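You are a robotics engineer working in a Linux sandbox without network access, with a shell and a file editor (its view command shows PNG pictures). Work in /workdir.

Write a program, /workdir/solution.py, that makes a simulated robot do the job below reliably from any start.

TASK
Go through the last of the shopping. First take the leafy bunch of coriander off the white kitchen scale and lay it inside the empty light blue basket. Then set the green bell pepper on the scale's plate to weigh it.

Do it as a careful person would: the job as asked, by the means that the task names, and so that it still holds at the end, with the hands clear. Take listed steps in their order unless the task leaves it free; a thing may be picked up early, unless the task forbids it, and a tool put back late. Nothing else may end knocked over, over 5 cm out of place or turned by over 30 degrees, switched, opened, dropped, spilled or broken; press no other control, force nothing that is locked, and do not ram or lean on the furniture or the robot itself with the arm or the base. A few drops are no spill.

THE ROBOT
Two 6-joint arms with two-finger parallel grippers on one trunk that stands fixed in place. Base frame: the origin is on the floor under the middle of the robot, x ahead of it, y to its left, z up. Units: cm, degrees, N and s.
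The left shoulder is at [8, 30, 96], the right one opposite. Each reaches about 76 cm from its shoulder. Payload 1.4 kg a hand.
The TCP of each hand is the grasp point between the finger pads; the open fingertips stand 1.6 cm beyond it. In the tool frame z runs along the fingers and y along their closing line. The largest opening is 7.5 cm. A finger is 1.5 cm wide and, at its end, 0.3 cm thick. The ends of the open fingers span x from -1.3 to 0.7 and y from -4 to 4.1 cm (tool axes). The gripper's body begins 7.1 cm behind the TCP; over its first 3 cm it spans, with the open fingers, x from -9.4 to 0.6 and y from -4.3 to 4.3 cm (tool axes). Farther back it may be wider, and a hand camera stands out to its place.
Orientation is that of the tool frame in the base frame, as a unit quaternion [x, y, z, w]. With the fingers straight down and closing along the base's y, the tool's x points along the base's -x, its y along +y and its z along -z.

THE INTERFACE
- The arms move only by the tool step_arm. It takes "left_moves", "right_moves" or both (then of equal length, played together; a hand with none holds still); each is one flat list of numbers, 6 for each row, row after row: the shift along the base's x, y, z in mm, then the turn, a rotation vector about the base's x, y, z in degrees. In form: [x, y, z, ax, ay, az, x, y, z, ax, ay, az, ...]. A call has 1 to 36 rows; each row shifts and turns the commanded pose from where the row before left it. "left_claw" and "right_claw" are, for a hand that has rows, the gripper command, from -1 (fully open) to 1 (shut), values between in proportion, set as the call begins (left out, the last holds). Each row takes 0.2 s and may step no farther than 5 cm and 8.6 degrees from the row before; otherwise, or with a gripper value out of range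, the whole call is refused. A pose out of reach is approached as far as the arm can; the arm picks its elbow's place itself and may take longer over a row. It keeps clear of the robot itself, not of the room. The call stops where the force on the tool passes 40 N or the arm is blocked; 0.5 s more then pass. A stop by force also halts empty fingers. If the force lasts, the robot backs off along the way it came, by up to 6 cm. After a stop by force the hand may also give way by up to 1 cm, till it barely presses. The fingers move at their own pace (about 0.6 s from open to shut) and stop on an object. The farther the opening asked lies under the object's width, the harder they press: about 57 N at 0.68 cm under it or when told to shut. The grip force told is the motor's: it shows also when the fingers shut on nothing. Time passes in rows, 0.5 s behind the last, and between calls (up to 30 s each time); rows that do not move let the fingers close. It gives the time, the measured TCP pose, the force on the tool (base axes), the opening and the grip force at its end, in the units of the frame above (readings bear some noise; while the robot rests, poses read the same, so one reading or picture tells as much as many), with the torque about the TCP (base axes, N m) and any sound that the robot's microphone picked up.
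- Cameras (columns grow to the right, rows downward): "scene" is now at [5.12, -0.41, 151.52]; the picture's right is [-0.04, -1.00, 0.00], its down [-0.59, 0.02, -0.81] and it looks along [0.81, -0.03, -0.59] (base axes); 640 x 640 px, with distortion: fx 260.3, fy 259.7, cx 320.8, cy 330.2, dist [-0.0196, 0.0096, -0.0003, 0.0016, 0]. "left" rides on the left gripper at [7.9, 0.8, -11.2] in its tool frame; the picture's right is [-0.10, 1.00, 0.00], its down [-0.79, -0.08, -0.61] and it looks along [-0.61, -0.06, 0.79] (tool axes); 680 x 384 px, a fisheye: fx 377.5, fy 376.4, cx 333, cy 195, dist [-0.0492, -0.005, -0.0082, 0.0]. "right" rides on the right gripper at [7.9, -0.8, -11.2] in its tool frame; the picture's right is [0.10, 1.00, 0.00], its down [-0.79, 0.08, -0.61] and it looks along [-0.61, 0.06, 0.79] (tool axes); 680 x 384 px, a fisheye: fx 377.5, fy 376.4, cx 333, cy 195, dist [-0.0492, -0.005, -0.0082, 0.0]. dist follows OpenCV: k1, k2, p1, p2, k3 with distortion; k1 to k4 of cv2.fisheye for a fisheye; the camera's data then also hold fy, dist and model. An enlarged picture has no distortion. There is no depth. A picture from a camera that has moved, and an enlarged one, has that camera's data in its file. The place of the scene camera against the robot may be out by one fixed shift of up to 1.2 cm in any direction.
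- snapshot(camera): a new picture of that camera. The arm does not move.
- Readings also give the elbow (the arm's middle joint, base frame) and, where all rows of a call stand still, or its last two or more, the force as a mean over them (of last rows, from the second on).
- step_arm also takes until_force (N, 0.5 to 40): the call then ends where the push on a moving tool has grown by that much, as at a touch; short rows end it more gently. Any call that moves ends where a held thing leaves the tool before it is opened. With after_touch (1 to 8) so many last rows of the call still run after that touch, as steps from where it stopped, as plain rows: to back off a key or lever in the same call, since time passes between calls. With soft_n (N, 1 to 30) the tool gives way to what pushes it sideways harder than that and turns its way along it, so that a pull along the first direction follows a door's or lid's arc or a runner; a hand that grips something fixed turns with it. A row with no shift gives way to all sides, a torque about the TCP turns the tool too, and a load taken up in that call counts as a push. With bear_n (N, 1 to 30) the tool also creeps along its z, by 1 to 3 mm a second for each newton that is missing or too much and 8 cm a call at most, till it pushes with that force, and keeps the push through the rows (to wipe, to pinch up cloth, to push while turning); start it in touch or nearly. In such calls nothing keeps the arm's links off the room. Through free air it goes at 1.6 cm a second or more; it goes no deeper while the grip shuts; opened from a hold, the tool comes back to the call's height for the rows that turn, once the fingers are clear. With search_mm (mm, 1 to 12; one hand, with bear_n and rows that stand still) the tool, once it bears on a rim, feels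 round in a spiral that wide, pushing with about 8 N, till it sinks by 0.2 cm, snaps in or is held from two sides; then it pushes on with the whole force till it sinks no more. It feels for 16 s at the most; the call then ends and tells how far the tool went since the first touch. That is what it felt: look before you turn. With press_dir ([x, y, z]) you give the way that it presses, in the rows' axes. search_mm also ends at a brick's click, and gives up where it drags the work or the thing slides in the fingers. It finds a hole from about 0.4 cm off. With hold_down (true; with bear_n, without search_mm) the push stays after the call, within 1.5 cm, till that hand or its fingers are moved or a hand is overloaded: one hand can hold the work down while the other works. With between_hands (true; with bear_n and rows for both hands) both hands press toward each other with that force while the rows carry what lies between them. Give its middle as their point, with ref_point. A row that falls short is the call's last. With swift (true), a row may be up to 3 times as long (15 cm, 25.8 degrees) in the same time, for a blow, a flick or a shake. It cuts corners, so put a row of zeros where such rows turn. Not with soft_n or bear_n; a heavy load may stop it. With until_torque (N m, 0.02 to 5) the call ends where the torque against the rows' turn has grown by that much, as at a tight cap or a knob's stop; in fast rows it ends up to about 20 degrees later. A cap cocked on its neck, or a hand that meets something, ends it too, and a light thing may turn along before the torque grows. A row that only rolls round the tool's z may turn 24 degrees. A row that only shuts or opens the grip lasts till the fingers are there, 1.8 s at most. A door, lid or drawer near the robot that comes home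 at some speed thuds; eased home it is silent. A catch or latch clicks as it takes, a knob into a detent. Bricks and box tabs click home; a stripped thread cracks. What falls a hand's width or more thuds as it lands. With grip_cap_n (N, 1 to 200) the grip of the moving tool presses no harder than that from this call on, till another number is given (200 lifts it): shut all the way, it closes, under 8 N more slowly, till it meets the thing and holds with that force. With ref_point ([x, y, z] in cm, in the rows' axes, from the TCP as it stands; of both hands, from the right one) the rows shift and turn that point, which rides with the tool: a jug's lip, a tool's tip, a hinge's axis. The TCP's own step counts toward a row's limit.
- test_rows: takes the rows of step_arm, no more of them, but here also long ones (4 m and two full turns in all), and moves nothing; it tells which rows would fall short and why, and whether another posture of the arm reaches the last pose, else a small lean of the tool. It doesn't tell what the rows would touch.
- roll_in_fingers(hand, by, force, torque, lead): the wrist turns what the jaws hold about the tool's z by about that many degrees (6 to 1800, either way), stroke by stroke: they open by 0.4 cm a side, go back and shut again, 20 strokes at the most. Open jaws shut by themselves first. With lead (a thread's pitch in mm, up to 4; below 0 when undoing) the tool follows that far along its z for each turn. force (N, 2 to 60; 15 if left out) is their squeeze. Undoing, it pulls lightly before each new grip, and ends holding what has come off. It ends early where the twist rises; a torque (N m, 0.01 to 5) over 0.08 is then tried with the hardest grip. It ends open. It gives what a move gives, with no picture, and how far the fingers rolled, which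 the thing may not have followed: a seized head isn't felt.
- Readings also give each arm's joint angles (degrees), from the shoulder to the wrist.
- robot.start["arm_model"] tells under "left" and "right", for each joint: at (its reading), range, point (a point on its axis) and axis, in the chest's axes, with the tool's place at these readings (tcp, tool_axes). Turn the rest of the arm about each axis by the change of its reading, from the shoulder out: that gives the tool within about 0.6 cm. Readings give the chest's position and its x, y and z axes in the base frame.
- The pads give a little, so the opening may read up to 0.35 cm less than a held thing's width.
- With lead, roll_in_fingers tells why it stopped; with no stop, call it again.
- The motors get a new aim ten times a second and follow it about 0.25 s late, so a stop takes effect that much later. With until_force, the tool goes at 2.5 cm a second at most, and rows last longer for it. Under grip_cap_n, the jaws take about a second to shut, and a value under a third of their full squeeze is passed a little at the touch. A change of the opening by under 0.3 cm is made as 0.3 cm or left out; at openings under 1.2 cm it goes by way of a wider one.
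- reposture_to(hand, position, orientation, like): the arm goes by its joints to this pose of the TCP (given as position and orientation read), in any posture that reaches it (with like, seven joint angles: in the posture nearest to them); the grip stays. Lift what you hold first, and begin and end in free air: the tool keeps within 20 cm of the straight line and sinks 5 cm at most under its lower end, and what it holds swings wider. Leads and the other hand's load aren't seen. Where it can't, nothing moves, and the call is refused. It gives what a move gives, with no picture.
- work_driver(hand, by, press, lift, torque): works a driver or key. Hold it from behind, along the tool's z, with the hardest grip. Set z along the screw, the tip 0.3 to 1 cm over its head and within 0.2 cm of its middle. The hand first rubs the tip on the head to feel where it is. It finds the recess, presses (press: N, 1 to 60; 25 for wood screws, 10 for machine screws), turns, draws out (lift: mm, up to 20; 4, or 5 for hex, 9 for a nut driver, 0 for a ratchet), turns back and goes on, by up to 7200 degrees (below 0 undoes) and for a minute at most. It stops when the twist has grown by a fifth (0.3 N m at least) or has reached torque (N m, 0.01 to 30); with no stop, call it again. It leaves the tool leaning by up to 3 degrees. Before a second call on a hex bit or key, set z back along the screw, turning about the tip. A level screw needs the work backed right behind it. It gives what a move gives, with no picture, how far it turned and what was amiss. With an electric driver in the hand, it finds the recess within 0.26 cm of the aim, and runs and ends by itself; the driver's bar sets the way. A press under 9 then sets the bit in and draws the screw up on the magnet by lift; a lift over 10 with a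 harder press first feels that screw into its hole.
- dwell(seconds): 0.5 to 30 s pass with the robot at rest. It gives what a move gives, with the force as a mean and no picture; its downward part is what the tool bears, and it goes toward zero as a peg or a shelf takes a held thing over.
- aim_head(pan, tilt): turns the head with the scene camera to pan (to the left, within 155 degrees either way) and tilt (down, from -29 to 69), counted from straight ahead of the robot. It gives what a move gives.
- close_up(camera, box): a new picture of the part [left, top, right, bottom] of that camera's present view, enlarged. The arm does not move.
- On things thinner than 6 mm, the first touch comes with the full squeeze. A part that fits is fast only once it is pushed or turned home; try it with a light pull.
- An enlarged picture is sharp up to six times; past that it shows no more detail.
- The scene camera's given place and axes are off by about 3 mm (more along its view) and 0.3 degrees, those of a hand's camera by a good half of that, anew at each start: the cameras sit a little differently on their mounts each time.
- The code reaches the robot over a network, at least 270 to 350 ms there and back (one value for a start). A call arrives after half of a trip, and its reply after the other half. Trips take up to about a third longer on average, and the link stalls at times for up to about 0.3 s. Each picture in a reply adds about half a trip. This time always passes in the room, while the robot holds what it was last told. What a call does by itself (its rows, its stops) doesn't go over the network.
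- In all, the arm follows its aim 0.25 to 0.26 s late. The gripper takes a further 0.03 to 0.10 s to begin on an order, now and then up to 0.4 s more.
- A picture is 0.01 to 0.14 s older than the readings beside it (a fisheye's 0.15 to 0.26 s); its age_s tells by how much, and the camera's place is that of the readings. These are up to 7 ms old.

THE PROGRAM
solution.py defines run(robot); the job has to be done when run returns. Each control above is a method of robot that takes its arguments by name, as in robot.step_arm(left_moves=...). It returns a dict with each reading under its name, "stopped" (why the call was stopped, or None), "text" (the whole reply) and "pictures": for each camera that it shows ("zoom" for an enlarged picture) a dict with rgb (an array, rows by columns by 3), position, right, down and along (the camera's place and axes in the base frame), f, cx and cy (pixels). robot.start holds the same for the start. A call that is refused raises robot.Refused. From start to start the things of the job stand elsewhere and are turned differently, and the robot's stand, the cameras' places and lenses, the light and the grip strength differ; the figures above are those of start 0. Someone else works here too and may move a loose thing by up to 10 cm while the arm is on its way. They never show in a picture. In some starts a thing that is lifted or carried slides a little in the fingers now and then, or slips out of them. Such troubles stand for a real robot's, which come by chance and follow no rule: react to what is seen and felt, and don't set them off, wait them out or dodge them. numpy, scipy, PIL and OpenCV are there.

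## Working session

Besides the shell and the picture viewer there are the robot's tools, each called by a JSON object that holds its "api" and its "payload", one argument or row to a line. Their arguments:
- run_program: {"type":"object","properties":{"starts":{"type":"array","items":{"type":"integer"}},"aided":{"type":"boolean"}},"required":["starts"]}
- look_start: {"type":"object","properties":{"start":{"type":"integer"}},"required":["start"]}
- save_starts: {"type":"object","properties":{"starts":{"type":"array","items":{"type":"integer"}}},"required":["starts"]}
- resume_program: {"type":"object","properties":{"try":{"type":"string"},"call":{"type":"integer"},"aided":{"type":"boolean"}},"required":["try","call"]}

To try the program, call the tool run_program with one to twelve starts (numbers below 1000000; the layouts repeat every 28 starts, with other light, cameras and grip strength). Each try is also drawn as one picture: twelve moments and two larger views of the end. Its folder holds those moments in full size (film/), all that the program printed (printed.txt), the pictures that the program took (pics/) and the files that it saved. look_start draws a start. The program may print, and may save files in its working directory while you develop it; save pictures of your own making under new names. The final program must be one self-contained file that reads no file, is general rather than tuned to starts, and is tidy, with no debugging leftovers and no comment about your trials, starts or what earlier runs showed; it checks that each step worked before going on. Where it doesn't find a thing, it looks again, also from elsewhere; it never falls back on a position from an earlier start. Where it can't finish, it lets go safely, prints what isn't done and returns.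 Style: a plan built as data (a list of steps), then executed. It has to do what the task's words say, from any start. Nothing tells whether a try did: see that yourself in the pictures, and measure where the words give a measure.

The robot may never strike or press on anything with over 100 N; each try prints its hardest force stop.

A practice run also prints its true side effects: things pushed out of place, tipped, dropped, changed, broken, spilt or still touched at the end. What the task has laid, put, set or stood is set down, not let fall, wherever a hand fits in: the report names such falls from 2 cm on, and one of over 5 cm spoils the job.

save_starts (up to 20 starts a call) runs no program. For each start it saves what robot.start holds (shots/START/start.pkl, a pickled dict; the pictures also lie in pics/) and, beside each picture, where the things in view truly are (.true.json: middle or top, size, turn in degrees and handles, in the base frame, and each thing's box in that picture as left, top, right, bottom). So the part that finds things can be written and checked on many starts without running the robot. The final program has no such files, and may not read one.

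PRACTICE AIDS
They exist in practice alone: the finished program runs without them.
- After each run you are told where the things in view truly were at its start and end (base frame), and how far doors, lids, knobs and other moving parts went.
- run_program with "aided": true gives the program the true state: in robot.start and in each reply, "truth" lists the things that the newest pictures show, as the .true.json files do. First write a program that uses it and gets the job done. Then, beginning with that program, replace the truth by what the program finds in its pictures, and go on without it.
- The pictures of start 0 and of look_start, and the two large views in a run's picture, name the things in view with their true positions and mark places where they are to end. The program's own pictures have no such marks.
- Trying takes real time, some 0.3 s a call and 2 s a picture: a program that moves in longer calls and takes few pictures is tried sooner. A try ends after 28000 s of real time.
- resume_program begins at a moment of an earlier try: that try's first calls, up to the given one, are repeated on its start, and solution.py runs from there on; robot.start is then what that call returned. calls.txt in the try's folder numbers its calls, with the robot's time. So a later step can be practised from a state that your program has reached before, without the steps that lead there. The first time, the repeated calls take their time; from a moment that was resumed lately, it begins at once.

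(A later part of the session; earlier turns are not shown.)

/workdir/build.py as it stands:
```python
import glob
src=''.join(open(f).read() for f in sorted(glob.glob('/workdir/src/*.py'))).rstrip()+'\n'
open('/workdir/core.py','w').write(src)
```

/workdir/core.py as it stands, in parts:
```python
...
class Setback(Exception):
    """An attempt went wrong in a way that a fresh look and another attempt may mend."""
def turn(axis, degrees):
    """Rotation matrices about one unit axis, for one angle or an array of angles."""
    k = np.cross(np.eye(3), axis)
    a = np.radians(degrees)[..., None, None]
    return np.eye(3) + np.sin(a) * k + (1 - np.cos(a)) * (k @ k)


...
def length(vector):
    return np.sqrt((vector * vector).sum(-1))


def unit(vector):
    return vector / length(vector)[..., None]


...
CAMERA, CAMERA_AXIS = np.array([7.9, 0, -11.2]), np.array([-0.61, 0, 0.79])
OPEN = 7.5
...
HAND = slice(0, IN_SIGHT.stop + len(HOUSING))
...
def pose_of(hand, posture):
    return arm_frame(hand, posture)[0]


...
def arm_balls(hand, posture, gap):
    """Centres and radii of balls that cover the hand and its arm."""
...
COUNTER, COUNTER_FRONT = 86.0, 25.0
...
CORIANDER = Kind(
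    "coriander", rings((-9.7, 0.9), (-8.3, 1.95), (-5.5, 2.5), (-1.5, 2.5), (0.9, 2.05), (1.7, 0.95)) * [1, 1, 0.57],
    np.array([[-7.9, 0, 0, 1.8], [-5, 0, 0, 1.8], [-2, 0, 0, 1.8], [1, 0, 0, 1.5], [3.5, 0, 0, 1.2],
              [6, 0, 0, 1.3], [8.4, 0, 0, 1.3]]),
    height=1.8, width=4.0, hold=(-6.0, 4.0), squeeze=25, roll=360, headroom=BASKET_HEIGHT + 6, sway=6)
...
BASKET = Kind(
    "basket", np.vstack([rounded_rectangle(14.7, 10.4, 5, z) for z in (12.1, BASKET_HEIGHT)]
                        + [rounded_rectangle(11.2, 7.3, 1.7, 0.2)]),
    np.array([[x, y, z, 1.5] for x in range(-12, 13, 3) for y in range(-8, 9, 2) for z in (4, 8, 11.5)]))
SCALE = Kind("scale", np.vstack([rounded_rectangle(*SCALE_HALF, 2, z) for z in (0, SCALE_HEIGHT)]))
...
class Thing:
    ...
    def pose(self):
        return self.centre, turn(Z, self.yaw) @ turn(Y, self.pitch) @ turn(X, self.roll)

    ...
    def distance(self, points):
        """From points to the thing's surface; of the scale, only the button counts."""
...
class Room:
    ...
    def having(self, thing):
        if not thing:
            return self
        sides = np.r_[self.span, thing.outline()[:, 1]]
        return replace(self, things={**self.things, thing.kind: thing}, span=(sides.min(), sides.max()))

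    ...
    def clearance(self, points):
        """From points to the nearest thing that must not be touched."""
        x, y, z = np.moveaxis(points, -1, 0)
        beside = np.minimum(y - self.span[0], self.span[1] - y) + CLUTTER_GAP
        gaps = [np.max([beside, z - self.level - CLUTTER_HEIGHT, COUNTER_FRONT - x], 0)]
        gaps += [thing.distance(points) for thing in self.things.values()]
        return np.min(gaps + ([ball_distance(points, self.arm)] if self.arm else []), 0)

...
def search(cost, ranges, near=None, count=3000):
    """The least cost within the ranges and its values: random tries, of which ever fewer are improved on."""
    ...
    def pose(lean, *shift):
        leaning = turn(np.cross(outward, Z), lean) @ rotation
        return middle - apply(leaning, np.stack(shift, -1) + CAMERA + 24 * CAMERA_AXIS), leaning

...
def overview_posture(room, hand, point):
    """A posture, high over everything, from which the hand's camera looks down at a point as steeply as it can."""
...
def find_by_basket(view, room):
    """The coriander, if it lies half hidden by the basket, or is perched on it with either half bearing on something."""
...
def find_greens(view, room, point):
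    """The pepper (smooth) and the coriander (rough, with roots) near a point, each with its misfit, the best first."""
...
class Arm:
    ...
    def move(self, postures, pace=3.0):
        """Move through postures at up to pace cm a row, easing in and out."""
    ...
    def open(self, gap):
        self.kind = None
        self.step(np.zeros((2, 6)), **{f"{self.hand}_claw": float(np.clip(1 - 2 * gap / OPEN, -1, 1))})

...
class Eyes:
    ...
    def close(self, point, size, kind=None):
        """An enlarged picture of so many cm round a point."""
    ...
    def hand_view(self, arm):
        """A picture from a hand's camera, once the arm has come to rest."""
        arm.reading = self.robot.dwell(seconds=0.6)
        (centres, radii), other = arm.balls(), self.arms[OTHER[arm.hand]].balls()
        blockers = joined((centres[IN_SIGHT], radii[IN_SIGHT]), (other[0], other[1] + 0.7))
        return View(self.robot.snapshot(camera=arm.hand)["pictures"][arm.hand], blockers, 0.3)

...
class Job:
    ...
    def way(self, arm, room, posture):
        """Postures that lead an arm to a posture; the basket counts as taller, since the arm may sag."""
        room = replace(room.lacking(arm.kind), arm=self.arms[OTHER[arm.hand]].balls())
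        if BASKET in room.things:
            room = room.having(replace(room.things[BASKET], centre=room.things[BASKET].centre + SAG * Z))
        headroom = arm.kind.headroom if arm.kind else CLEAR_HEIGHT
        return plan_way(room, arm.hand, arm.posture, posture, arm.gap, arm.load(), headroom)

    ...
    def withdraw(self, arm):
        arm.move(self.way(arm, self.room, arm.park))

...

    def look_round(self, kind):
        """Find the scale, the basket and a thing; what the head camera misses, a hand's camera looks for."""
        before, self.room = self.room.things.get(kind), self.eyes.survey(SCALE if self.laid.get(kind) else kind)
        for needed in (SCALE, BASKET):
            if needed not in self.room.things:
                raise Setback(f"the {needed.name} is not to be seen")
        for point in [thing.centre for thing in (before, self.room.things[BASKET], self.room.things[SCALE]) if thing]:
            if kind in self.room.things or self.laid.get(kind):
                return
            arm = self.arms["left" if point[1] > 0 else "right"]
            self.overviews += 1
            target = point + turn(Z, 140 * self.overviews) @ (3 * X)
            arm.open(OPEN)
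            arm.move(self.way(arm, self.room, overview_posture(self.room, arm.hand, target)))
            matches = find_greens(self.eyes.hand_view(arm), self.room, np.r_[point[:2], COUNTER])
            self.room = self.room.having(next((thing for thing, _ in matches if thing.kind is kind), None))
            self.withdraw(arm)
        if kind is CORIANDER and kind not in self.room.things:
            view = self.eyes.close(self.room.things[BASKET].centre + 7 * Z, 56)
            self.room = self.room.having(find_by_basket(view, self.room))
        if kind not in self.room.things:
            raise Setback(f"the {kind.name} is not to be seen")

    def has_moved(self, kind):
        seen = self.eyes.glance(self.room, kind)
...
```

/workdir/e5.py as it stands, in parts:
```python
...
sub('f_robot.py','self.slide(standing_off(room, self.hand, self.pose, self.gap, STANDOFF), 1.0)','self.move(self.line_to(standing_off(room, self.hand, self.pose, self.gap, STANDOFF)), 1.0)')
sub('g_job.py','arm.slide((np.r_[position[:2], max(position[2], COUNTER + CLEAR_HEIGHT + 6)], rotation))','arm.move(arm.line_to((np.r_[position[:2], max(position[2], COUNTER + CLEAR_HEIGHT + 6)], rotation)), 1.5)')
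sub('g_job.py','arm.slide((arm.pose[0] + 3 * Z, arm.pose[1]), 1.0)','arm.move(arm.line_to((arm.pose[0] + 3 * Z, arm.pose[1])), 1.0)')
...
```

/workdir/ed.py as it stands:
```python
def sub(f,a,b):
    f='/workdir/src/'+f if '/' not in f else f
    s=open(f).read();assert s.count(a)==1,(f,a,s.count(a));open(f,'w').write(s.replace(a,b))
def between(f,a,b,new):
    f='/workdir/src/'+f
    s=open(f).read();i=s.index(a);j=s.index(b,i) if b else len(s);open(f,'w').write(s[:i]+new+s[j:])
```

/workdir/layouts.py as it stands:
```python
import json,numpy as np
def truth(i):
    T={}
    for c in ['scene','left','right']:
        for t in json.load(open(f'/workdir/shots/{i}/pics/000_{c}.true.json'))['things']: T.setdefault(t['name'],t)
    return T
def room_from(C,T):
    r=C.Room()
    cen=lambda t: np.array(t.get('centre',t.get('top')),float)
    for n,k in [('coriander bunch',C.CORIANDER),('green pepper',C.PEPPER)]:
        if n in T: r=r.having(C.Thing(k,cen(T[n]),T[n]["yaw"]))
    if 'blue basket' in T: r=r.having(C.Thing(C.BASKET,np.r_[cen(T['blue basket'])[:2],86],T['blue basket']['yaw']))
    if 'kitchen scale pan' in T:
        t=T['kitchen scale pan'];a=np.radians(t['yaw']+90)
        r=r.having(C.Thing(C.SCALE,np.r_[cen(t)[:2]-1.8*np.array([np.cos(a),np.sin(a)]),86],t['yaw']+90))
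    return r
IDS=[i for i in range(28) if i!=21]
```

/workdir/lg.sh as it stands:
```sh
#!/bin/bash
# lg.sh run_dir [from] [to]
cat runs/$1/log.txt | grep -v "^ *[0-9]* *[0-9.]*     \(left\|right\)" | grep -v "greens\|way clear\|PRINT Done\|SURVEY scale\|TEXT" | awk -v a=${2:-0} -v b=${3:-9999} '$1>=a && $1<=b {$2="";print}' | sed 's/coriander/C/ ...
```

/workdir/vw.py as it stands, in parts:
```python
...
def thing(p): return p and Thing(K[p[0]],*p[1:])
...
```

{"api": "run_program", "payload": {
  "starts": [392,423,424,427,431,434],
  "aided": true
}}

```text
start 392: the program ran to its end; ended at 334 s after 150 calls; force stops 0; side effects: none; picture: runs/024_start392/film.png
truly, at the start (base frame, cm): coriander bunch middle [55.0, -1.6, 89.5], turned -90.0 degrees; green pepper middle [62.7, 29.2, 88.6], turned 37.0 degrees; kitchen scale pan top [54.8, -4.1, 87.8], turned -90.0 degrees; kitchen scale tare button middle [44.4, -9.6, 87.9], slid to -0.0 (shut 0.0, open 0.2); right basket handle middle [55.9, -30.2, 98.6], turned to -0.0 degrees (shut 0.0, open 100.0); blue basket middle [56.1, -40.6, 92.5], turned 91.0 degrees; top left unit drawer middle [58.8, 43.5, 73.5], slid to 0.0 (shut 0.0, open 47.5); kitchen scale middle [53.0, -4.1, 86.9], turned -90.0 degrees; left basket handle middle [56.3, -51.0, 98.6], turned to -0.0 degrees (shut 0.0, open 100.0); second left unit drawer middle [58.8, 43.5, 60.1], slid to 0.0 (shut 0.0, open 47.5); right middle cupboard door middle [38.9, -46.3, 48.5], turned to 0.0 degrees (shut 0.0, open 108.0); measuring jug middle [53.0, 72.0, 93.2], turned 110.0 degrees; green bean middle [72.7, -41.7, 94.5], turned -103.0 degrees
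truly, at the end (base frame, cm): coriander bunch middle [60.2, -41.6, 88.4], turned 99.0 degrees; blue basket top [56.1, -40.6, 86.4], turned 91.0 degrees; green pepper middle [56.2, -4.5, 90.4], turned -43.0 degrees; kitchen scale pan top [54.8, -4.1, 87.8], turned -90.0 degrees; left basket handle middle [56.3, -51.0, 98.6], turned to -0.0 degrees (shut 0.0, open 100.0); blue basket middle [56.1, -40.6, 92.5], turned 91.0 degrees; right basket handle middle [55.9, -30.2, 98.6], turned to -0.0 degrees (shut 0.0, open 100.0)
truly, parts that move: kitchen scale tare button slides from 0 (shut) to 2 (open) mm: -0 at the start, -0 to -0 on the way, -0 at the end; right basket handle turns from 0 (shut) to 100 (open) degrees: -0 at the start, -0 to -0 on the way, -0 at the end; top left unit drawer slides from 0 (shut) to 475 (open) mm: 0 at the start, 0 to 0 on the way, 0 at the end; left basket handle turns from 0 (shut) to 100 (open) degrees: -0 at the start, -0 to -0 on the way, -0 at the end; second left unit drawer slides from 0 (shut) to 475 (open) mm: 0 at the start, 0 to 0 on the way, 0 at the end; right middle cupboard door turns from 0 (shut) to 108 (open) degrees: 0 at the start, 0 to 0 on the way, 0 at the end; freezer box lid turns from 0 (shut) to 105 (open) degrees: -0 at the start, -0 to -0 on the way, -0 at the end; ceramic hot plate heat dial turns from 210 (shut) to 0 (open) degrees: 210 at the start, 210 to 210 on the way, 210 at the end
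Done: raise the hands out of the head camera's way.
Setback: the coriander is not in the right hand.
Done: lay the coriander in the basket.
Done: set the pepper on the scale's plate.

start 423: the program ran to its end; ended at 501 s after 237 calls; force stops 0; side effects: none; picture: runs/024_start423/film.png
truly, at the start (base frame, cm): coriander bunch middle [50.0, -10.4, 89.5], turned -90.0 degrees; green pepper middle [43.6, 12.8, 88.6], turned 135.0 degrees; kitchen scale pan top [49.8, -12.9, 87.8], turned -90.0 degrees; kitchen scale tare button middle [39.4, -18.4, 87.9], slid to -0.0 (shut 0.0, open 0.2); kitchen scale middle [48.0, -12.9, 86.9], turned -90.0 degrees; top left unit drawer middle [53.8, 38.5, 73.5], slid to 0.0 (shut 0.0, open 47.5); left basket handle middle [34.8, -50.2, 98.6], turned to -0.0 degrees (shut 0.0, open 100.0); blue basket middle [45.0, -52.1, 92.5], turned -11.0 degrees; right basket handle middle [55.2, -54.0, 98.6], turned to -0.0 degrees (shut 0.0, open 100.0); second left unit drawer middle [53.8, 38.5, 60.1], slid to 0.0 (shut 0.0, open 47.5); green bean middle [67.7, -46.7, 94.5], turned -103.0 degrees; green bean middle [73.2, -39.7, 93.3], turned -158.0 degrees; green bean middle [72.7, -41.4, 93.4], turned -138.0 degrees; green bean middle [72.3, -42.9, 93.7], turned -132.0 degrees; green bean middle [69.7, -50.2, 93.9], turned -37.0 degrees; green bean middle [73.1, -42.9, 93.9], turned -137.0 degrees
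truly, at the end (base frame, cm): coriander bunch middle [63.4, -58.3, 87.7], turned 91.0 degrees; blue basket top [45.0, -52.1, 86.4], turned -11.0 degrees; green pepper middle [43.6, 12.8, 88.6], turned 135.0 degrees; kitchen scale pan top [49.8, -12.9, 87.8], turned -90.0 degrees; left basket handle middle [34.8, -50.2, 98.6], turned to -0.0 degrees (shut 0.0, open 100.0); blue basket middle [45.0, -52.1, 92.5], turned -11.0 degrees; measuring jug middle [48.0, 67.0, 93.2], turned 110.0 degrees; right basket handle middle [55.2, -54.0, 98.6], turned to -0.0 degrees (shut 0.0, open 100.0)
truly, parts that move: kitchen scale tare button slides from 0 (shut) to 2 (open) mm: -0 at the start, -0 to -0 on the way, -0 at the end; top left unit drawer slides from 0 (shut) to 475 (open) mm: 0 at the start, 0 to 0 on the way, 0 at the end; left basket handle turns from 0 (shut) to 100 (open) degrees: -0 at the start, -0 to -0 on the way, -0 at the end; right basket handle turns from 0 (shut) to 100 (open) degrees: -0 at the start, -0 to -0 on the way, -0 at the end; second left unit drawer slides from 0 (shut) to 475 (open) mm: 0 at the start, 0 to 0 on the way, 0 at the end
Done: raise the hands out of the head camera's way.
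Setback: the coriander is not in the right hand.
Setback: the coriander is not to be seen.
Setback: the coriander is not to be seen.
Setback: the coriander is not to be seen.
Setback: the coriander is not to be seen.
Setback: the coriander is not to be seen.
Setback: the coriander is not to be seen.
Setback: the coriander is not to be seen.
Setback: the coriander is not to be seen.
Stopped: no success in 8 attempts. Not done: lay the coriander in the basket; set the pepper on the scale's plate.

start 424: the program ran to its end; ended at 334 s after 148 calls; force stops 0; side effects: none; picture: runs/024_start424/film.png
truly, at the start (base frame, cm): coriander bunch middle [55.0, -7.1, 89.5], turned -90.0 degrees; green pepper middle [58.4, 16.9, 88.6], turned 33.0 degrees; kitchen scale pan top [54.8, -9.6, 87.8], turned -90.0 degrees; kitchen scale tare button middle [44.4, -15.1, 87.9], slid to -0.0 (shut 0.0, open 0.2); blue basket middle [51.1, -41.8, 92.5], turned 68.0 degrees; top left unit drawer middle [58.8, 33.5, 73.5], slid to 0.0 (shut 0.0, open 47.5); right basket handle middle [55.0, -32.2, 98.6], turned to -0.0 degrees (shut 0.0, open 100.0); left basket handle middle [47.2, -51.4, 98.6], turned to -0.0 degrees (shut 0.0, open 100.0); kitchen scale middle [53.0, -9.6, 86.9], turned -90.0 degrees; measuring jug middle [53.0, 62.0, 93.2], turned 110.0 degrees; second left unit drawer middle [58.8, 33.5, 60.1], slid to 0.0 (shut 0.0, open 47.5); left middle cupboard door middle [38.9, -16.7, 48.5], turned to 0.0 degrees (shut 0.0, open 108.0); freezer box lid middle [76.7, 54.0, 92.7], turned to -0.0 degrees (shut 0.0, open 105.0); freezer box middle [77.0, 54.0, 88.1], turned -87.0 degrees
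truly, at the end (base frame, cm): coriander bunch middle [55.6, -41.8, 88.4], turned 58.0 degrees; green pepper middle [55.6, -9.5, 90.4], turned -26.0 degrees; kitchen scale pan top [54.8, -9.6, 87.8], turned -90.0 degrees; left basket handle middle [47.8, -50.9, 98.6], turned to -0.0 degrees (shut 0.0, open 100.0); blue basket middle [51.9, -41.3, 92.5], turned 67.0 degrees; right basket handle middle [55.9, -31.7, 98.6], turned to -0.0 degrees (shut 0.0, open 100.0)
truly, parts that move: kitchen scale tare button slides from 0 (shut) to 2 (open) mm: -0 at the start, -0 to -0 on the way, -0 at the end; top left unit drawer slides from 0 (shut) to 475 (open) mm: 0 at the start, 0 to 0 on the way, 0 at the end; right basket handle turns from 0 (shut) to 100 (open) degrees: -0 at the start, -0 to -0 on the way, -0 at the end; left basket handle turns from 0 (shut) to 100 (open) degrees: -0 at the start, -0 to -0 on the way, -0 at the end; second left unit drawer slides from 0 (shut) to 475 (open) mm: 0 at the start, 0 to 0 on the way, 0 at the end; left middle cupboard door turns from 0 (shut) to 108 (open) degrees: 0 at the start, 0 to 0 on the way, 0 at the end; freezer box lid turns from 0 (shut) to 105 (open) degrees: -0 at the start, -0 to -0 on the way, -0 at the end; ceramic hot plate heat dial turns from 210 (shut) to 0 (open) degrees: 210 at the start, 210 to 210 on the way, 210 at the end
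Done: raise the hands out of the head camera's way.
Setback: the coriander is not in the right hand.
Done: lay the coriander in the basket.
Done: set the pepper on the scale's plate.

start 427: the program ran to its end; ended at 299 s after 144 calls; force stops 0; side effects: none; picture: runs/024_start427/film.png
truly, at the start (base frame, cm): coriander bunch middle [44.1, 5.5, 89.5], turned -90.0 degrees; blue basket top [44.5, -28.6, 86.4], turned -172.0 degrees; green pepper middle [61.3, 18.8, 88.6], turned -18.0 degrees; kitchen scale pan top [43.9, 3.0, 87.8], turned -90.0 degrees; blue basket middle [44.5, -28.6, 92.5], turned -172.0 degrees; green bean middle [67.7, -44.7, 93.5], turned -107.0 degrees; green bean middle [67.7, -46.7, 94.5], turned -103.0 degrees; left basket handle middle [54.8, -27.2, 98.6], turned to -0.0 degrees (shut 0.0, open 100.0); right basket handle middle [34.2, -30.0, 98.6], turned to -0.0 degrees (shut 0.0, open 100.0); top left unit drawer middle [53.8, 38.5, 73.5], slid to 0.0 (shut 0.0, open 47.5); green bean middle [72.0, -42.4, 91.9], turned -132.0 degrees; green bean middle [70.6, -51.8, 93.8], turned -115.0 degrees; green bean middle [72.0, -45.5, 94.3], turned -146.0 degrees; green bean middle [72.6, -45.5, 94.9], turned -38.0 degrees; green bean middle [72.2, -46.1, 93.6], turned -130.0 degrees; green bean middle [72.1, -46.4, 93.9], turned -149.0 degrees
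truly, at the end (base frame, cm): coriander bunch middle [45.6, -28.8, 88.1], turned 171.0 degrees; blue basket top [44.5, -28.6, 86.4], turned -172.0 degrees; green pepper middle [44.7, 3.0, 90.4], turned -35.0 degrees; kitchen scale pan top [43.9, 3.0, 87.8], turned -90.0 degrees; right basket handle middle [34.2, -30.0, 98.6], turned to -0.0 degrees (shut 0.0, open 100.0); blue basket middle [44.5, -28.6, 92.5], turned -172.0 degrees
truly, parts that move: left basket handle turns from 0 (shut) to 100 (open) degrees: -0 at the start, -0 to -0 on the way, -0 at the end; right basket handle turns from 0 (shut) to 100 (open) degrees: -0 at the start, -0 to -0 on the way, -0 at the end; top left unit drawer slides from 0 (shut) to 475 (open) mm: 0 at the start, 0 to 0 on the way, 0 at the end; kitchen scale tare button slides from 0 (shut) to 2 (open) mm: -0 at the start, -0 to -0 on the way, -0 at the end; second left unit drawer slides from 0 (shut) to 475 (open) mm: 0 at the start, 0 to 0 on the way, 0 at the end; freezer box lid turns from 0 (shut) to 105 (open) degrees: -0 at the start, -0 to -0 on the way, -0 at the end; ceramic hot plate heat dial turns from 210 (shut) to 0 (open) degrees: 210 at the start, 210 to 210 on the way, 210 at the end
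Done: raise the hands out of the head camera's way.
Done: lay the coriander in the basket.
Setback: the pepper is not in the left hand.
Done: set the pepper on the scale's plate.

start 431: the program ran to its end; ended at 489 s after 203 calls; force stops 0; side effects: none; picture: runs/024_start431/film.png
truly, at the start (base frame, cm): coriander bunch middle [53.3, 5.5, 89.5], turned -90.0 degrees; blue basket top [47.2, -34.0, 86.4], turned -87.0 degrees; green pepper middle [55.1, 21.6, 88.6], turned 140.0 degrees; kitchen scale pan top [53.1, 3.0, 87.8], turned -90.0 degrees; right basket handle middle [47.7, -44.4, 98.6], turned to -0.0 degrees (shut 0.0, open 100.0); blue basket middle [47.2, -34.0, 92.5], turned -87.0 degrees; left basket handle middle [46.7, -23.6, 98.6], turned to -0.0 degrees (shut 0.0, open 100.0); kitchen scale middle [51.3, 3.0, 86.9], turned -90.0 degrees; kitchen scale tare button middle [42.7, -2.5, 87.9], slid to -0.0 (shut 0.0, open 0.2); top left unit drawer middle [53.8, 38.5, 73.5], slid to 0.0 (shut 0.0, open 47.5); measuring jug middle [48.0, 67.0, 93.2], turned 110.0 degrees; green bean middle [67.7, -46.7, 94.5], turned -103.0 degrees; green bean middle [67.7, -44.7, 93.5], turned -107.0 degrees
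truly, at the end (base frame, cm): coriander bunch middle [49.8, -34.4, 88.4], turned 110.0 degrees; green pepper middle [54.1, 3.2, 90.4], turned 67.0 degrees; kitchen scale pan top [53.1, 3.0, 87.8], turned -90.0 degrees; right basket handle middle [47.6, -45.0, 98.6], turned to -0.0 degrees (shut 0.0, open 100.0); blue basket middle [47.2, -34.6, 92.5], turned -88.0 degrees; left basket handle middle [46.7, -24.2, 98.6], turned to -0.0 degrees (shut 0.0, open 100.0)
truly, parts that move: right basket handle turns from 0 (shut) to 100 (open) degrees: -0 at the start, -0 to -0 on the way, -0 at the end; left basket handle turns from 0 (shut) to 100 (open) degrees: -0 at the start, -0 to -0 on the way, -0 at the end; kitchen scale tare button slides from 0 (shut) to 2 (open) mm: -0 at the start, -0 to -0 on the way, -0 at the end; top left unit drawer slides from 0 (shut) to 475 (open) mm: 0 at the start, 0 to 0 on the way, 0 at the end; second left unit drawer slides from 0 (shut) to 475 (open) mm: 0 at the start, 0 to 0 on the way, 0 at the end; freezer box lid turns from 0 (shut) to 105 (open) degrees: -0 at the start, -0 to -0 on the way, -0 at the end; ceramic hot plate heat dial turns from 210 (shut) to 0 (open) degrees: 210 at the start, 210 to 210 on the way, 210 at the end
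Done: raise the hands out of the head camera's way.
Setback: the coriander is not in the right hand.
Setback: the coriander is not in the right hand.
Done: lay the coriander in the basket.
Done: set the pepper on the scale's plate.

start 434: the simulator could not run this start; take another
```

```bash
cd /workdir && ./lg.sh 024_start431 36 160 | cut -c1-170; grep -n "gap" runs/024_start431/log.txt | awk '$2>=95 && $2<=125' | cut -c1-200
```

```text
36  PRINT Setback: the C is not in the right hand.
56  SURVEY basket [48.67 -35.06 86.] 92 ERR [1.47 -1.06 0.] -1.1
56  SURVEY P [56.67 21.92 88.6] 141 ERR [1.57 0.32 0.] 0.5
73  PERCHED C [47.53 -55.27 94.03] -82 p54 ERR [-1.47 3.03 6.03] 110.9 zs 4.3
73  GRIP right 0 [7.44 -41.24 32. -5.49] 20s
77  glance None m 0.14
79  peer right C [48.14 -55.67 94.33] -85 p64 ERR [-0.86 2.63 6.33] 108.4 zs 4.3 m 0.30
82  peer right C [48.22 -56.94 94.87] -86 p68 ERR [-0.78 1.36 6.87] 107.2 zs 4.3 m 0.40
84  settled [-0.07 0.11 -0.12] 5.3 deg [-45.33 45.31 41.65 83.37 28.94 71.53]
86  peer right C [48.52 -57.52 95.] -86 p70 ERR [-0.48 0.78 7.] 106.7 zs 4.3 m 0.49
89  settled [0.08 -0.05 0.05] 4.0 deg [-44.91 52.17 35.37 84.9 29.75 72.43]
91  PRINT Setback: the C is not in the right hand.
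101  SURVEY basket [48.67 -35.06 86.] 92 ERR [1.47 -1.06 0.] -1.1
101  SURVEY P [56.67 21.92 88.6] 140 ERR [1.57 0.32 0.] 0.3
101  SURVEY C [51.39 -60.21 87.8] 164 ERR [2.39 -1.91 -0.2] -3.4 zs 4.3
101  GRIP right 180 [2.67 -25.54 -5.68 -1.74] 19s
105  glance None m 0.17
107  peer right C [51.04 -59.31 87.5] 168 ERR [2.04 -1.01 -0.5] 0.7 zs 4.3 m 0.22
110  peer right C [50.82 -59.23 87.59] 167 ERR [1.82 -0.93 -0.41] 0.4 zs 4.3 m 0.26
114  settled [-0.06 0.06 -0.44] 0.7 deg [-32.62 48.99 53.24 51.96 5.94 -22.78]
116  peer right C [50.92 -59.11 87.73] 167 ERR [1.92 -0.81 -0.27] 0.4 zs 4.3 m 0.26
118  settled [-0.04 -0.1 0.15] 0.2 deg [-32.53 50.6 55.56 47.06 5.86 -22.64]
123  held right C [51.04 -59.15 90.34] 171 p4 ERR [2.14 -0.85 -0.36] 0.7 zs 4.4 m 0.15 along -1.3
123  LAY 3.1 [-0.2 -0.35 -0.77 -20.77 -2.07]
123  MEET None 0s
126  held right C [51.67 -39.47 104.74] 126 p4 ERR [1.77 -1.67 -0.36] 0.6 zs 5.8 m 0.10 along -1.2
128  glance basket [48.71 -35.09 86.] 92 ERR [1.51 -1.09 0.] -1.1 m 0.14
130  LOAD C [51.61 -39.44 104.65] 126 p4 ERR [1.71 -1.64 -0.45] 0.6 zs 5.8 m 0.00 | read C [51.61 -39.44 104.65] 126 p4 ERR [1.71 -1.64 -0.45] 0.6 zs 5.8
130  LAY 3.6 [-0.31 -0.39 -0.8 -20.33 -3.57]
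133  settled [-0.08 0.01 -0.1] 0.2 deg [-9.5 23.23 94.87 37.12 -12.1 59.08]
134  touched [51.01 -37.29 88.82]
138  MOVED blue basket [0. -0.6 -1.]
138  peer right C [50.41 -35.87 88.18] 111 ERR [0.61 -1.47 -0.22] 1.1 zs 4.3 m 0.20
147  SURVEY basket [48.65 -35.71 86.] 92 ERR [1.45 -1.11 0.] -0.1
147  SURVEY C [51.38 -35.32 88.2] 112 ERR [1.58 -0.92 -0.2] 1.6 zs 4.3
147  SURVEY P [56.67 21.93 88.6] 141 ERR [1.57 0.33 0.] 0.5
155  SURVEY basket [48.65 -35.69 86.] 92 ERR [1.45 -1.09 0.] -0.2
155  SURVEY P [56.66 21.94 88.6] 140 ERR [1.56 0.34 0.] 0.2
155  GRIP left 180 [-0.84 -8.37 14.2 0.54] 3s
159  glance None m inf
```

```bash
cd /workdir && export OMP_NUM_THREADS=1 OPENBLAS_NUM_THREADS=1 && python3 - <<'E'
from ed import *
between('g_job.py','        for point in [thing.centre for thing in (before,','        if kind not in self.room.things:\n            raise Setback(f"the {kind.name} is not to be seen")\n\n    def has_moved','''        basket, scale = self.room.things[BASKET].centre, self.room.things[SCALE].centre
        behind_basket = basket + 22 * unit(basket * [1, 1, 0])
        for point in ([before.centre] if before else []) + [basket, behind_basket, scale]:
            if kind in self.room.things or self.laid.get(kind):
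                return
            self.look_down(kind, point)
        if kind is CORIANDER and kind not in self.room.things:
            self.room = self.room.having(find_by_basket(self.eyes.close(basket + 7 * Z, 56), self.room))
''')
sub('g_job.py','''    def look_round(self, kind):''','''    def look_down(self, kind, point):
        """Look for a thing round a point with the nearer hand's camera."""
        arm = self.arms["left" if point[1] > 0 else "right"]
        self.overviews += 1
        target = point + turn(Z, 140 * self.overviews) @ (3 * X)
        arm.open(OPEN)
        arm.move(self.way(arm, self.room, overview_posture(self.room, arm.hand, target)))
        matches = find_greens(self.eyes.hand_view(arm), self.room, np.r_[point[:2], COUNTER])
        self.room = self.room.having(next((thing for thing, _ in matches if thing.kind is kind), None))
        self.withdraw(arm)

    def look_round(self, kind):''')
E
python3 build.py; cat > t16.py <<'E'
import core as C
from core import *
from layouts import *
np.set_printoptions(precision=1,suppress=True,linewidth=200)
for i in range(0,28):
    room=room_from(C,truth(i));b=room.things[BASKET].centre;p=b+22*unit(b*[1,1,0])
    hand='left' if p[1]>0 else 'right'
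    q=overview_posture(room,hand,p);pose=pose_of(hand,q);cam=pose[0]+pose[1]@CAMERA;ax=pose[1]@turn(Y,6)@CAMERA_AXIS
    hit=cam+ax*(COUNTER-cam[2])/ax[2]
    c,r=arm_balls(hand,q,OPEN)
    line=p+np.linspace(0.05,1,30)[:,None]*(cam-p)
    print(i,p[:2],'cam',cam,'miss %.1f'%length(hit-p),'low %.1f'%((c[:,2]-r)[HAND].min()-COUNTER),'clear %.1f'%(room.clearance(c)-r).min(),'sight %.1f'%room.things[BASKET].distance(line).min())
E
python3 t16.py
```

```text
0 [ 73.9 -53.5] cam [ 51.1 -50.7 123.2] miss 0.0 low 21.0 clear 9.1 sight -0.3
1 [ 77.6 -51.7] cam [ 52.2 -49.9 123. ] miss 0.0 low 20.9 clear 8.4 sight -0.3
2 [ 82.2 -17.9] cam [ 58.3 -31.  121.7] miss 0.0 low 20.5 clear 4.4 sight -0.2
3 [ 59.4 -68.7] cam [ 47.5 -55.6 123.1] miss 0.0 low 21.0 clear 7.9 sight -0.1
4 [ 68.1 -55.7] cam [ 52.6 -44.9 123.1] miss 0.0 low 21.0 clear 8.1 sight 3.4
5 [ 75.3 -37. ] cam [ 54.4 -39.5 123.2] miss 0.0 low 21.0 clear 8.8 sight 2.4
6 [ 68.5 -34.2] cam [ 54.2 -30.4 123. ] miss 0.0 low 21.0 clear 6.0 sight 1.4
7 [ 63.  -40.5] cam [ 52.9 -36.7 123. ] miss 0.0 low 21.0 clear 6.2 sight 2.6
8 [ 71.7 -39.8] cam [ 54.9 -33.  123. ] miss 0.0 low 21.0 clear 7.9 sight 3.1
9 [ 78.5 -18.3] cam [ 53.8 -17.  123.5] miss 0.0 low 21.3 clear 4.6 sight -0.0
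10 [ 71.1 -14.4] cam [ 52.4 -14.5 123. ] miss 0.0 low 21.0 clear 4.8 sight 1.1
11 [ 65.1 -46.9] cam [ 51.4 -45.9 123. ] miss 0.0 low 21.0 clear 8.0 sight 2.3
12 [ 83.8 -14.7] cam [ 60.1 -29.8 121. ] miss 0.0 low 19.9 clear 4.7 sight 0.5
13 [ 85.5 -19.1] cam [ 60.6 -32.9 120.8] miss 0.0 low 19.7 clear 4.1 sight -0.0
14 [ 63.  -61.7] cam [ 46.5 -57.  123. ] miss 0.0 low 21.0 clear 8.3 sight 0.6
15 [ 65.8 -59.8] cam [ 51.7 -47.6 122.9] miss 0.0 low 21.0 clear 8.2 sight 3.1
16 [ 62.  -51.8] cam [ 49.7 -49.5 123. ] miss 0.0 low 21.0 clear 6.0 sight 2.2
17 [81.4 -7.1] cam [ 59.5 -24.5 121.1] miss 0.0 low 20.1 clear 5.7 sight 0.2
18 [ 66.1 -42.8] cam [ 53.6 -37.3 123. ] miss 0.0 low 21.0 clear 6.6 sight 4.3
19 [ 70.7 -39.9] cam [ 54.5 -33.6 123. ] miss 0.0 low 21.0 clear 6.9 sight 2.7
20 [ 79.2 -15.5] cam [ 56. -26. 123.] miss 0.0 low 21.0 clear 5.4 sight 0.0Traceback (most recent call last):
  File "/workdir/t16.py", line 6, in <module>
    room=room_from(C,truth(i));b=room.things[BASKET].centre;p=b+22*unit(b*[1,1,0])
                     ~~~~~^^^
  File "/workdir/layouts.py", line 5, in truth
    for t in json.load(open(f'/workdir/shots/{i}/pics/000_{c}.true.json'))['things']: T.setdefault(t['name'],t)
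                       ~~~~^^^^^^^^^^^^^^^^^^^^^^^^^^^^^^^^^^^^^^^^^^^^^^
FileNotFoundError: [Errno 2] No such file or directory: '/workdir/shots/21/pics/000_scene.true.json'
```

{"api": "run_program", "payload": {
  "starts": [423,431,462,466],
  "aided": true
}}

```text
start 423: the program ran to its end; ended at 598 s after 277 calls; force stops 0; side effects: none; picture: runs/025_start423/film.png
truly, at the start (base frame, cm): coriander bunch middle [50.0, -10.4, 89.5], turned -90.0 degrees; green pepper middle [43.6, 12.8, 88.6], turned 135.0 degrees; kitchen scale pan top [49.8, -12.9, 87.8], turned -90.0 degrees; kitchen scale tare button middle [39.4, -18.4, 87.9], slid to -0.0 (shut 0.0, open 0.2); kitchen scale middle [48.0, -12.9, 86.9], turned -90.0 degrees; top left unit drawer middle [53.8, 38.5, 73.5], slid to 0.0 (shut 0.0, open 47.5); left basket handle middle [34.8, -50.2, 98.6], turned to -0.0 degrees (shut 0.0, open 100.0); blue basket middle [45.0, -52.1, 92.5], turned -11.0 degrees; right basket handle middle [55.2, -54.0, 98.6], turned to -0.0 degrees (shut 0.0, open 100.0); second left unit drawer middle [53.8, 38.5, 60.1], slid to 0.0 (shut 0.0, open 47.5); green bean middle [67.7, -46.7, 94.5], turned -103.0 degrees; green bean middle [73.2, -39.7, 93.3], turned -158.0 degrees; green bean middle [72.7, -41.4, 93.4], turned -138.0 degrees; green bean middle [72.3, -42.9, 93.7], turned -132.0 degrees; green bean middle [69.7, -50.2, 93.9], turned -37.0 degrees; green bean middle [73.1, -42.9, 93.9], turned -137.0 degrees
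truly, at the end (base frame, cm): coriander bunch middle [59.4, -55.8, 88.0], turned 93.0 degrees; blue basket top [45.0, -52.1, 86.4], turned -11.0 degrees; green pepper middle [43.6, 12.8, 88.6], turned 135.0 degrees; kitchen scale pan top [49.8, -12.9, 87.8], turned -90.0 degrees; left basket handle middle [34.8, -50.2, 98.6], turned to -0.0 degrees (shut 0.0, open 100.0); blue basket middle [45.0, -52.1, 92.5], turned -11.0 degrees; measuring jug middle [48.0, 67.0, 93.2], turned 110.0 degrees; right basket handle middle [55.2, -54.0, 98.6], turned to -0.0 degrees (shut 0.0, open 100.0)
truly, parts that move: kitchen scale tare button slides from 0 (shut) to 2 (open) mm: -0 at the start, -0 to -0 on the way, -0 at the end; top left unit drawer slides from 0 (shut) to 475 (open) mm: 0 at the start, 0 to 0 on the way, 0 at the end; left basket handle turns from 0 (shut) to 100 (open) degrees: -0 at the start, -0 to -0 on the way, -0 at the end; right basket handle turns from 0 (shut) to 100 (open) degrees: -0 at the start, -0 to -0 on the way, -0 at the end; second left unit drawer slides from 0 (shut) to 475 (open) mm: 0 at the start, 0 to 0 on the way, 0 at the end
Done: raise the hands out of the head camera's way.
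Setback: the coriander is not in the right hand.
Setback: the coriander is not to be seen.
Setback: the coriander is not to be seen.
Setback: the coriander is not to be seen.
Setback: the coriander is not to be seen.
Setback: the coriander is not to be seen.
Setback: the coriander is not to be seen.
Setback: the coriander is not to be seen.
Setback: the coriander is not to be seen.
Stopped: no success in 8 attempts. Not done: lay the coriander in the basket; set the pepper on the scale's plate.

start 431: the program ran to its end; ended at 437 s after 182 calls; force stops 0; side effects: none; picture: runs/025_start431/film.png
truly, at the start (base frame, cm): coriander bunch middle [53.3, 5.5, 89.5], turned -90.0 degrees; blue basket top [47.2, -34.0, 86.4], turned -87.0 degrees; green pepper middle [55.1, 21.6, 88.6], turned 140.0 degrees; kitchen scale pan top [53.1, 3.0, 87.8], turned -90.0 degrees; right basket handle middle [47.7, -44.4, 98.6], turned to -0.0 degrees (shut 0.0, open 100.0); blue basket middle [47.2, -34.0, 92.5], turned -87.0 degrees; left basket handle middle [46.7, -23.6, 98.6], turned to -0.0 degrees (shut 0.0, open 100.0); kitchen scale middle [51.3, 3.0, 86.9], turned -90.0 degrees; kitchen scale tare button middle [42.7, -2.5, 87.9], slid to -0.0 (shut 0.0, open 0.2); top left unit drawer middle [53.8, 38.5, 73.5], slid to 0.0 (shut 0.0, open 47.5); measuring jug middle [48.0, 67.0, 93.2], turned 110.0 degrees; green bean middle [67.7, -46.7, 94.5], turned -103.0 degrees; green bean middle [67.7, -44.7, 93.5], turned -107.0 degrees
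truly, at the end (base frame, cm): coriander bunch middle [49.7, -33.8, 88.4], turned 110.0 degrees; green pepper middle [54.0, 3.3, 90.4], turned 67.0 degrees; kitchen scale pan top [53.1, 3.0, 87.8], turned -90.0 degrees; right basket handle middle [47.8, -44.9, 98.6], turned to -0.0 degrees (shut 0.0, open 100.0); blue basket middle [47.3, -34.5, 92.5], turned -87.0 degrees; left basket handle middle [46.8, -24.2, 98.6], turned to -0.0 degrees (shut 0.0, open 100.0)
truly, parts that move: right basket handle turns from 0 (shut) to 100 (open) degrees: -0 at the start, -0 to -0 on the way, -0 at the end; left basket handle turns from 0 (shut) to 100 (open) degrees: -0 at the start, -0 to -0 on the way, -0 at the end; kitchen scale tare button slides from 0 (shut) to 2 (open) mm: -0 at the start, -0 to -0 on the way, -0 at the end; top left unit drawer slides from 0 (shut) to 475 (open) mm: 0 at the start, 0 to 0 on the way, 0 at the end; second left unit drawer slides from 0 (shut) to 475 (open) mm: 0 at the start, 0 to 0 on the way, 0 at the end; freezer box lid turns from 0 (shut) to 105 (open) degrees: -0 at the start, -0 to -0 on the way, -0 at the end; ceramic hot plate heat dial turns from 210 (shut) to 0 (open) degrees: 210 at the start, 210 to 210 on the way, 210 at the end
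Done: raise the hands out of the head camera's way.
Setback: the coriander is not in the right hand.
Done: lay the coriander in the basket.
Done: set the pepper on the scale's plate.

start 462: the program ran to its end; ended at 343 s after 153 calls; force stops 0; side effects: none; picture: runs/025_start462/film.png
truly, at the start (base frame, cm): coriander bunch middle [50.0, -6.7, 89.5], turned -90.0 degrees; green pepper middle [63.9, 20.7, 88.6], turned -57.0 degrees; kitchen scale pan top [49.8, -9.2, 87.8], turned -90.0 degrees; kitchen scale tare button middle [39.4, -14.7, 87.9], slid to -0.0 (shut 0.0, open 0.2); right basket handle middle [46.0, -36.0, 98.6], turned to -0.0 degrees (shut 0.0, open 100.0); kitchen scale middle [48.0, -9.2, 86.9], turned -90.0 degrees; top left unit drawer middle [53.8, 43.5, 73.5], slid to 0.0 (shut 0.0, open 47.5); blue basket middle [47.3, -46.3, 92.5], turned 97.0 degrees; second left unit drawer middle [53.8, 43.5, 60.1], slid to 0.0 (shut 0.0, open 47.5); left basket handle middle [48.6, -56.6, 98.6], turned to -0.0 degrees (shut 0.0, open 100.0); green bean middle [67.7, -39.7, 93.5], turned -107.0 degrees; green bean middle [67.7, -41.7, 94.5], turned -103.0 degrees; measuring jug middle [48.0, 72.0, 93.2], turned 110.0 degrees; green bean middle [72.0, -37.4, 91.9], turned -132.0 degrees; left middle cupboard door middle [33.9, -6.7, 48.5], turned to 0.0 degrees (shut 0.0, open 108.0); green bean middle [72.3, -37.9, 93.7], turned -132.0 degrees
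truly, at the end (base frame, cm): coriander bunch middle [50.0, -46.8, 88.1], turned 94.0 degrees; blue basket top [47.1, -46.3, 86.4], turned 97.0 degrees; green pepper middle [51.2, -9.2, 90.4], turned -82.0 degrees; kitchen scale pan top [49.8, -9.2, 87.8], turned -90.0 degrees; left basket handle middle [48.4, -56.6, 98.6], turned to -0.0 degrees (shut 0.0, open 100.0); right basket handle middle [45.8, -36.0, 98.6], turned to -0.0 degrees (shut 0.0, open 100.0); blue basket middle [47.1, -46.3, 92.5], turned 97.0 degrees
truly, parts that move: kitchen scale tare button slides from 0 (shut) to 2 (open) mm: -0 at the start, -0 to -0 on the way, -0 at the end; right basket handle turns from 0 (shut) to 100 (open) degrees: -0 at the start, -0 to -0 on the way, -0 at the end; top left unit drawer slides from 0 (shut) to 475 (open) mm: 0 at the start, 0 to 0 on the way, 0 at the end; second left unit drawer slides from 0 (shut) to 475 (open) mm: 0 at the start, 0 to 0 on the way, 0 at the end; left basket handle turns from 0 (shut) to 100 (open) degrees: -0 at the start, -0 to -0 on the way, -0 at the end; left middle cupboard door turns from 0 (shut) to 108 (open) degrees: 0 at the start, 0 to 0 on the way, 0 at the end; freezer box lid turns from 0 (shut) to 105 (open) degrees: -0 at the start, -0 to -0 on the way, -0 at the end; ceramic hot plate heat dial turns from 210 (shut) to 0 (open) degrees: 210 at the start, 210 to 210 on the way, 210 at the end
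Done: raise the hands out of the head camera's way.
Setback: the coriander is not in the right hand.
Done: lay the coriander in the basket.
Done: set the pepper on the scale's plate.

start 466: the program ran to its end; ended at 246 s after 113 calls; force stops 0; side effects: none; picture: runs/025_start466/film.png
truly, at the start (base frame, cm): coriander bunch middle [50.0, 12.1, 89.5], turned -90.0 degrees; green pepper middle [45.4, 40.5, 88.6], turned 60.0 degrees; kitchen scale pan top [49.8, 9.6, 87.8], turned -90.0 degrees; right basket handle middle [46.2, -41.1, 98.6], turned to -0.0 degrees (shut 0.0, open 100.0); blue basket middle [47.6, -30.8, 92.5], turned -98.0 degrees; kitchen scale middle [48.0, 9.6, 86.9], turned -90.0 degrees; kitchen scale tare button middle [39.4, 4.1, 87.9], slid to -0.0 (shut 0.0, open 0.2); left basket handle middle [49.0, -20.5, 98.6], turned to -0.0 degrees (shut 0.0, open 100.0); measuring jug middle [48.0, 62.0, 93.2], turned 110.0 degrees; top left unit drawer middle [53.8, 33.5, 73.5], slid to 0.0 (shut 0.0, open 47.5)
truly, at the end (base frame, cm): coriander bunch middle [49.8, -29.2, 88.1], turned -122.0 degrees; blue basket top [47.7, -30.1, 86.4], turned -99.0 degrees; green pepper middle [49.6, 9.3, 90.4], turned -40.0 degrees; kitchen scale pan top [49.8, 9.6, 87.8], turned -90.0 degrees; right basket handle middle [46.1, -40.4, 98.6], turned to -0.0 degrees (shut 0.0, open 100.0); measuring jug middle [48.0, 62.0, 93.2], turned 110.0 degrees; blue basket middle [47.7, -30.1, 92.5], turned -99.0 degrees
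truly, parts that move: right basket handle turns from 0 (shut) to 100 (open) degrees: -0 at the start, -0 to -0 on the way, -0 at the end; kitchen scale tare button slides from 0 (shut) to 2 (open) mm: -0 at the start, -0 to -0 on the way, -0 at the end; left basket handle turns from 0 (shut) to 100 (open) degrees: -0 at the start, -0 to -0 on the way, -0 at the end; top left unit drawer slides from 0 (shut) to 475 (open) mm: 0 at the start, 0 to 0 on the way, 0 at the end; second left unit drawer slides from 0 (shut) to 475 (open) mm: 0 at the start, 0 to 0 on the way, 0 at the end; freezer box lid turns from 0 (shut) to 105 (open) degrees: -0 at the start, -0 to -0 on the way, -0 at the end; ceramic hot plate heat dial turns from 210 (shut) to 0 (open) degrees: 210 at the start, 210 to 210 on the way, 210 at the end; third left unit drawer slides from 0 (shut) to 475 (open) mm: 0 at the start, 0 to 0 on the way, 0 at the end
Done: raise the hands out of the head camera's way.
Done: lay the coriander in the basket.
Done: set the pepper on the scale's plate.
```

```bash
cd /workdir && python3 - <<'E'
import ast,re,collections
src=open('core.py').read();tree=ast.parse(src)
names=collections.Counter(re.findall(r'[A-Za-z_][A-Za-z_0-9]*',src))
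defs=[]
for n in ast.walk(tree):
    if isinstance(n,(ast.FunctionDef,ast.ClassDef)): defs.append(n.name)
    if isinstance(n,(ast.Import,ast.ImportFrom)): defs+=[a.asname or a.name for a in n.names]
for n in tree.body:
    if isinstance(n,ast.Assign): defs+=[x.id for t in n.targets for x in ast.walk(t) if isinstance(x,ast.Name)]
print('unused',[d for d in defs if names[d]<2 and not d.startswith('__')])
for f in ast.walk(tree):
    if isinstance(f,ast.FunctionDef):
        st={x.id for x in ast.walk(f) if isinstance(x,ast.Name) and isinstance(x.ctx,ast.Store)}|{a.arg for a in f.args.args}
        ld={x.id for x in ast.walk(f) if isinstance(x,ast.Name) and isinstance(x.ctx,ast.Load)}
        u=st-ld-{'_','self'}
        if u: print('local unused',f.name,u)
L=src.split('\n')
print(len(L),[(i+1,len(l)) for i,l in enumerate(L) if len(l)>120])
print([l for l in L if re.search(r'open\(|print\(|truth|start ?\d|trial|TODO',l) and 'arm.open' not in l and 'er.open' not in l])
print([i for i in range(len(L)-2) if L[i].startswith('# ----') and (L[i-1] or L[i-2] or not L[i-3])])
E
grep -n "^# ----" -B3 core.py | head -60
```

```text
unused ['run']
local unused on_plate {'kind'}
1357 [(529, 122), (588, 121), (832, 127), (884, 121), (1045, 122)]
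['    def open(self, gap):', '                print(f"Setback: {setback}.")', '            print(f"Stopped: {trouble}. Not done: {\'; \'.join(step[0] for step in PLAN[number:])}.")', '        print(f"Done: {name}.")']
[326, 549, 630]
62-    return np.stack([np.interp(at, along, column) for column in values.T], -1)
63-
64-
65:# ---------------------------------------------------------------- the robot's arms
--
164-    return np.concatenate([spread(pose, balls[:, :3]), np.stack(links, -2)], -2), radii
165-
166-
167:# ---------------------------------------------------------------- the things
--
324-        gaps += [thing.distance(points) for thing in self.things.values()]
325-        return np.min(gaps + ([ball_distance(points, self.arm)] if self.arm else []), 0)
326-
327:# ---------------------------------------------------------------- choosing grips
--
547-            best = meeting_cost(room, giver, kind, grip, taking, *values)[1], facing, (0, lean, values[-1], along)
548-    return best
549-
550:# ---------------------------------------------------------------- choosing ways
--
628-        way[1:-1] = result.x.reshape(-1, 6) / reach
629-    return even(way, 4 * count)[0]
630-
631:# ---------------------------------------------------------------- seeing
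--
915-    return sorted((match for match in matches if match[1] < GREEN_MISFIT), key=lambda match: match[1])
916-
917-
918:# ---------------------------------------------------------------- moving and looking
--
1116-        return refind(self.close(held.centre, 40, held.kind), room, held, (1.5, 1.5, 0.7, sway, sway), 4)
1117-
1118-
1119:# ---------------------------------------------------------------- the job
```

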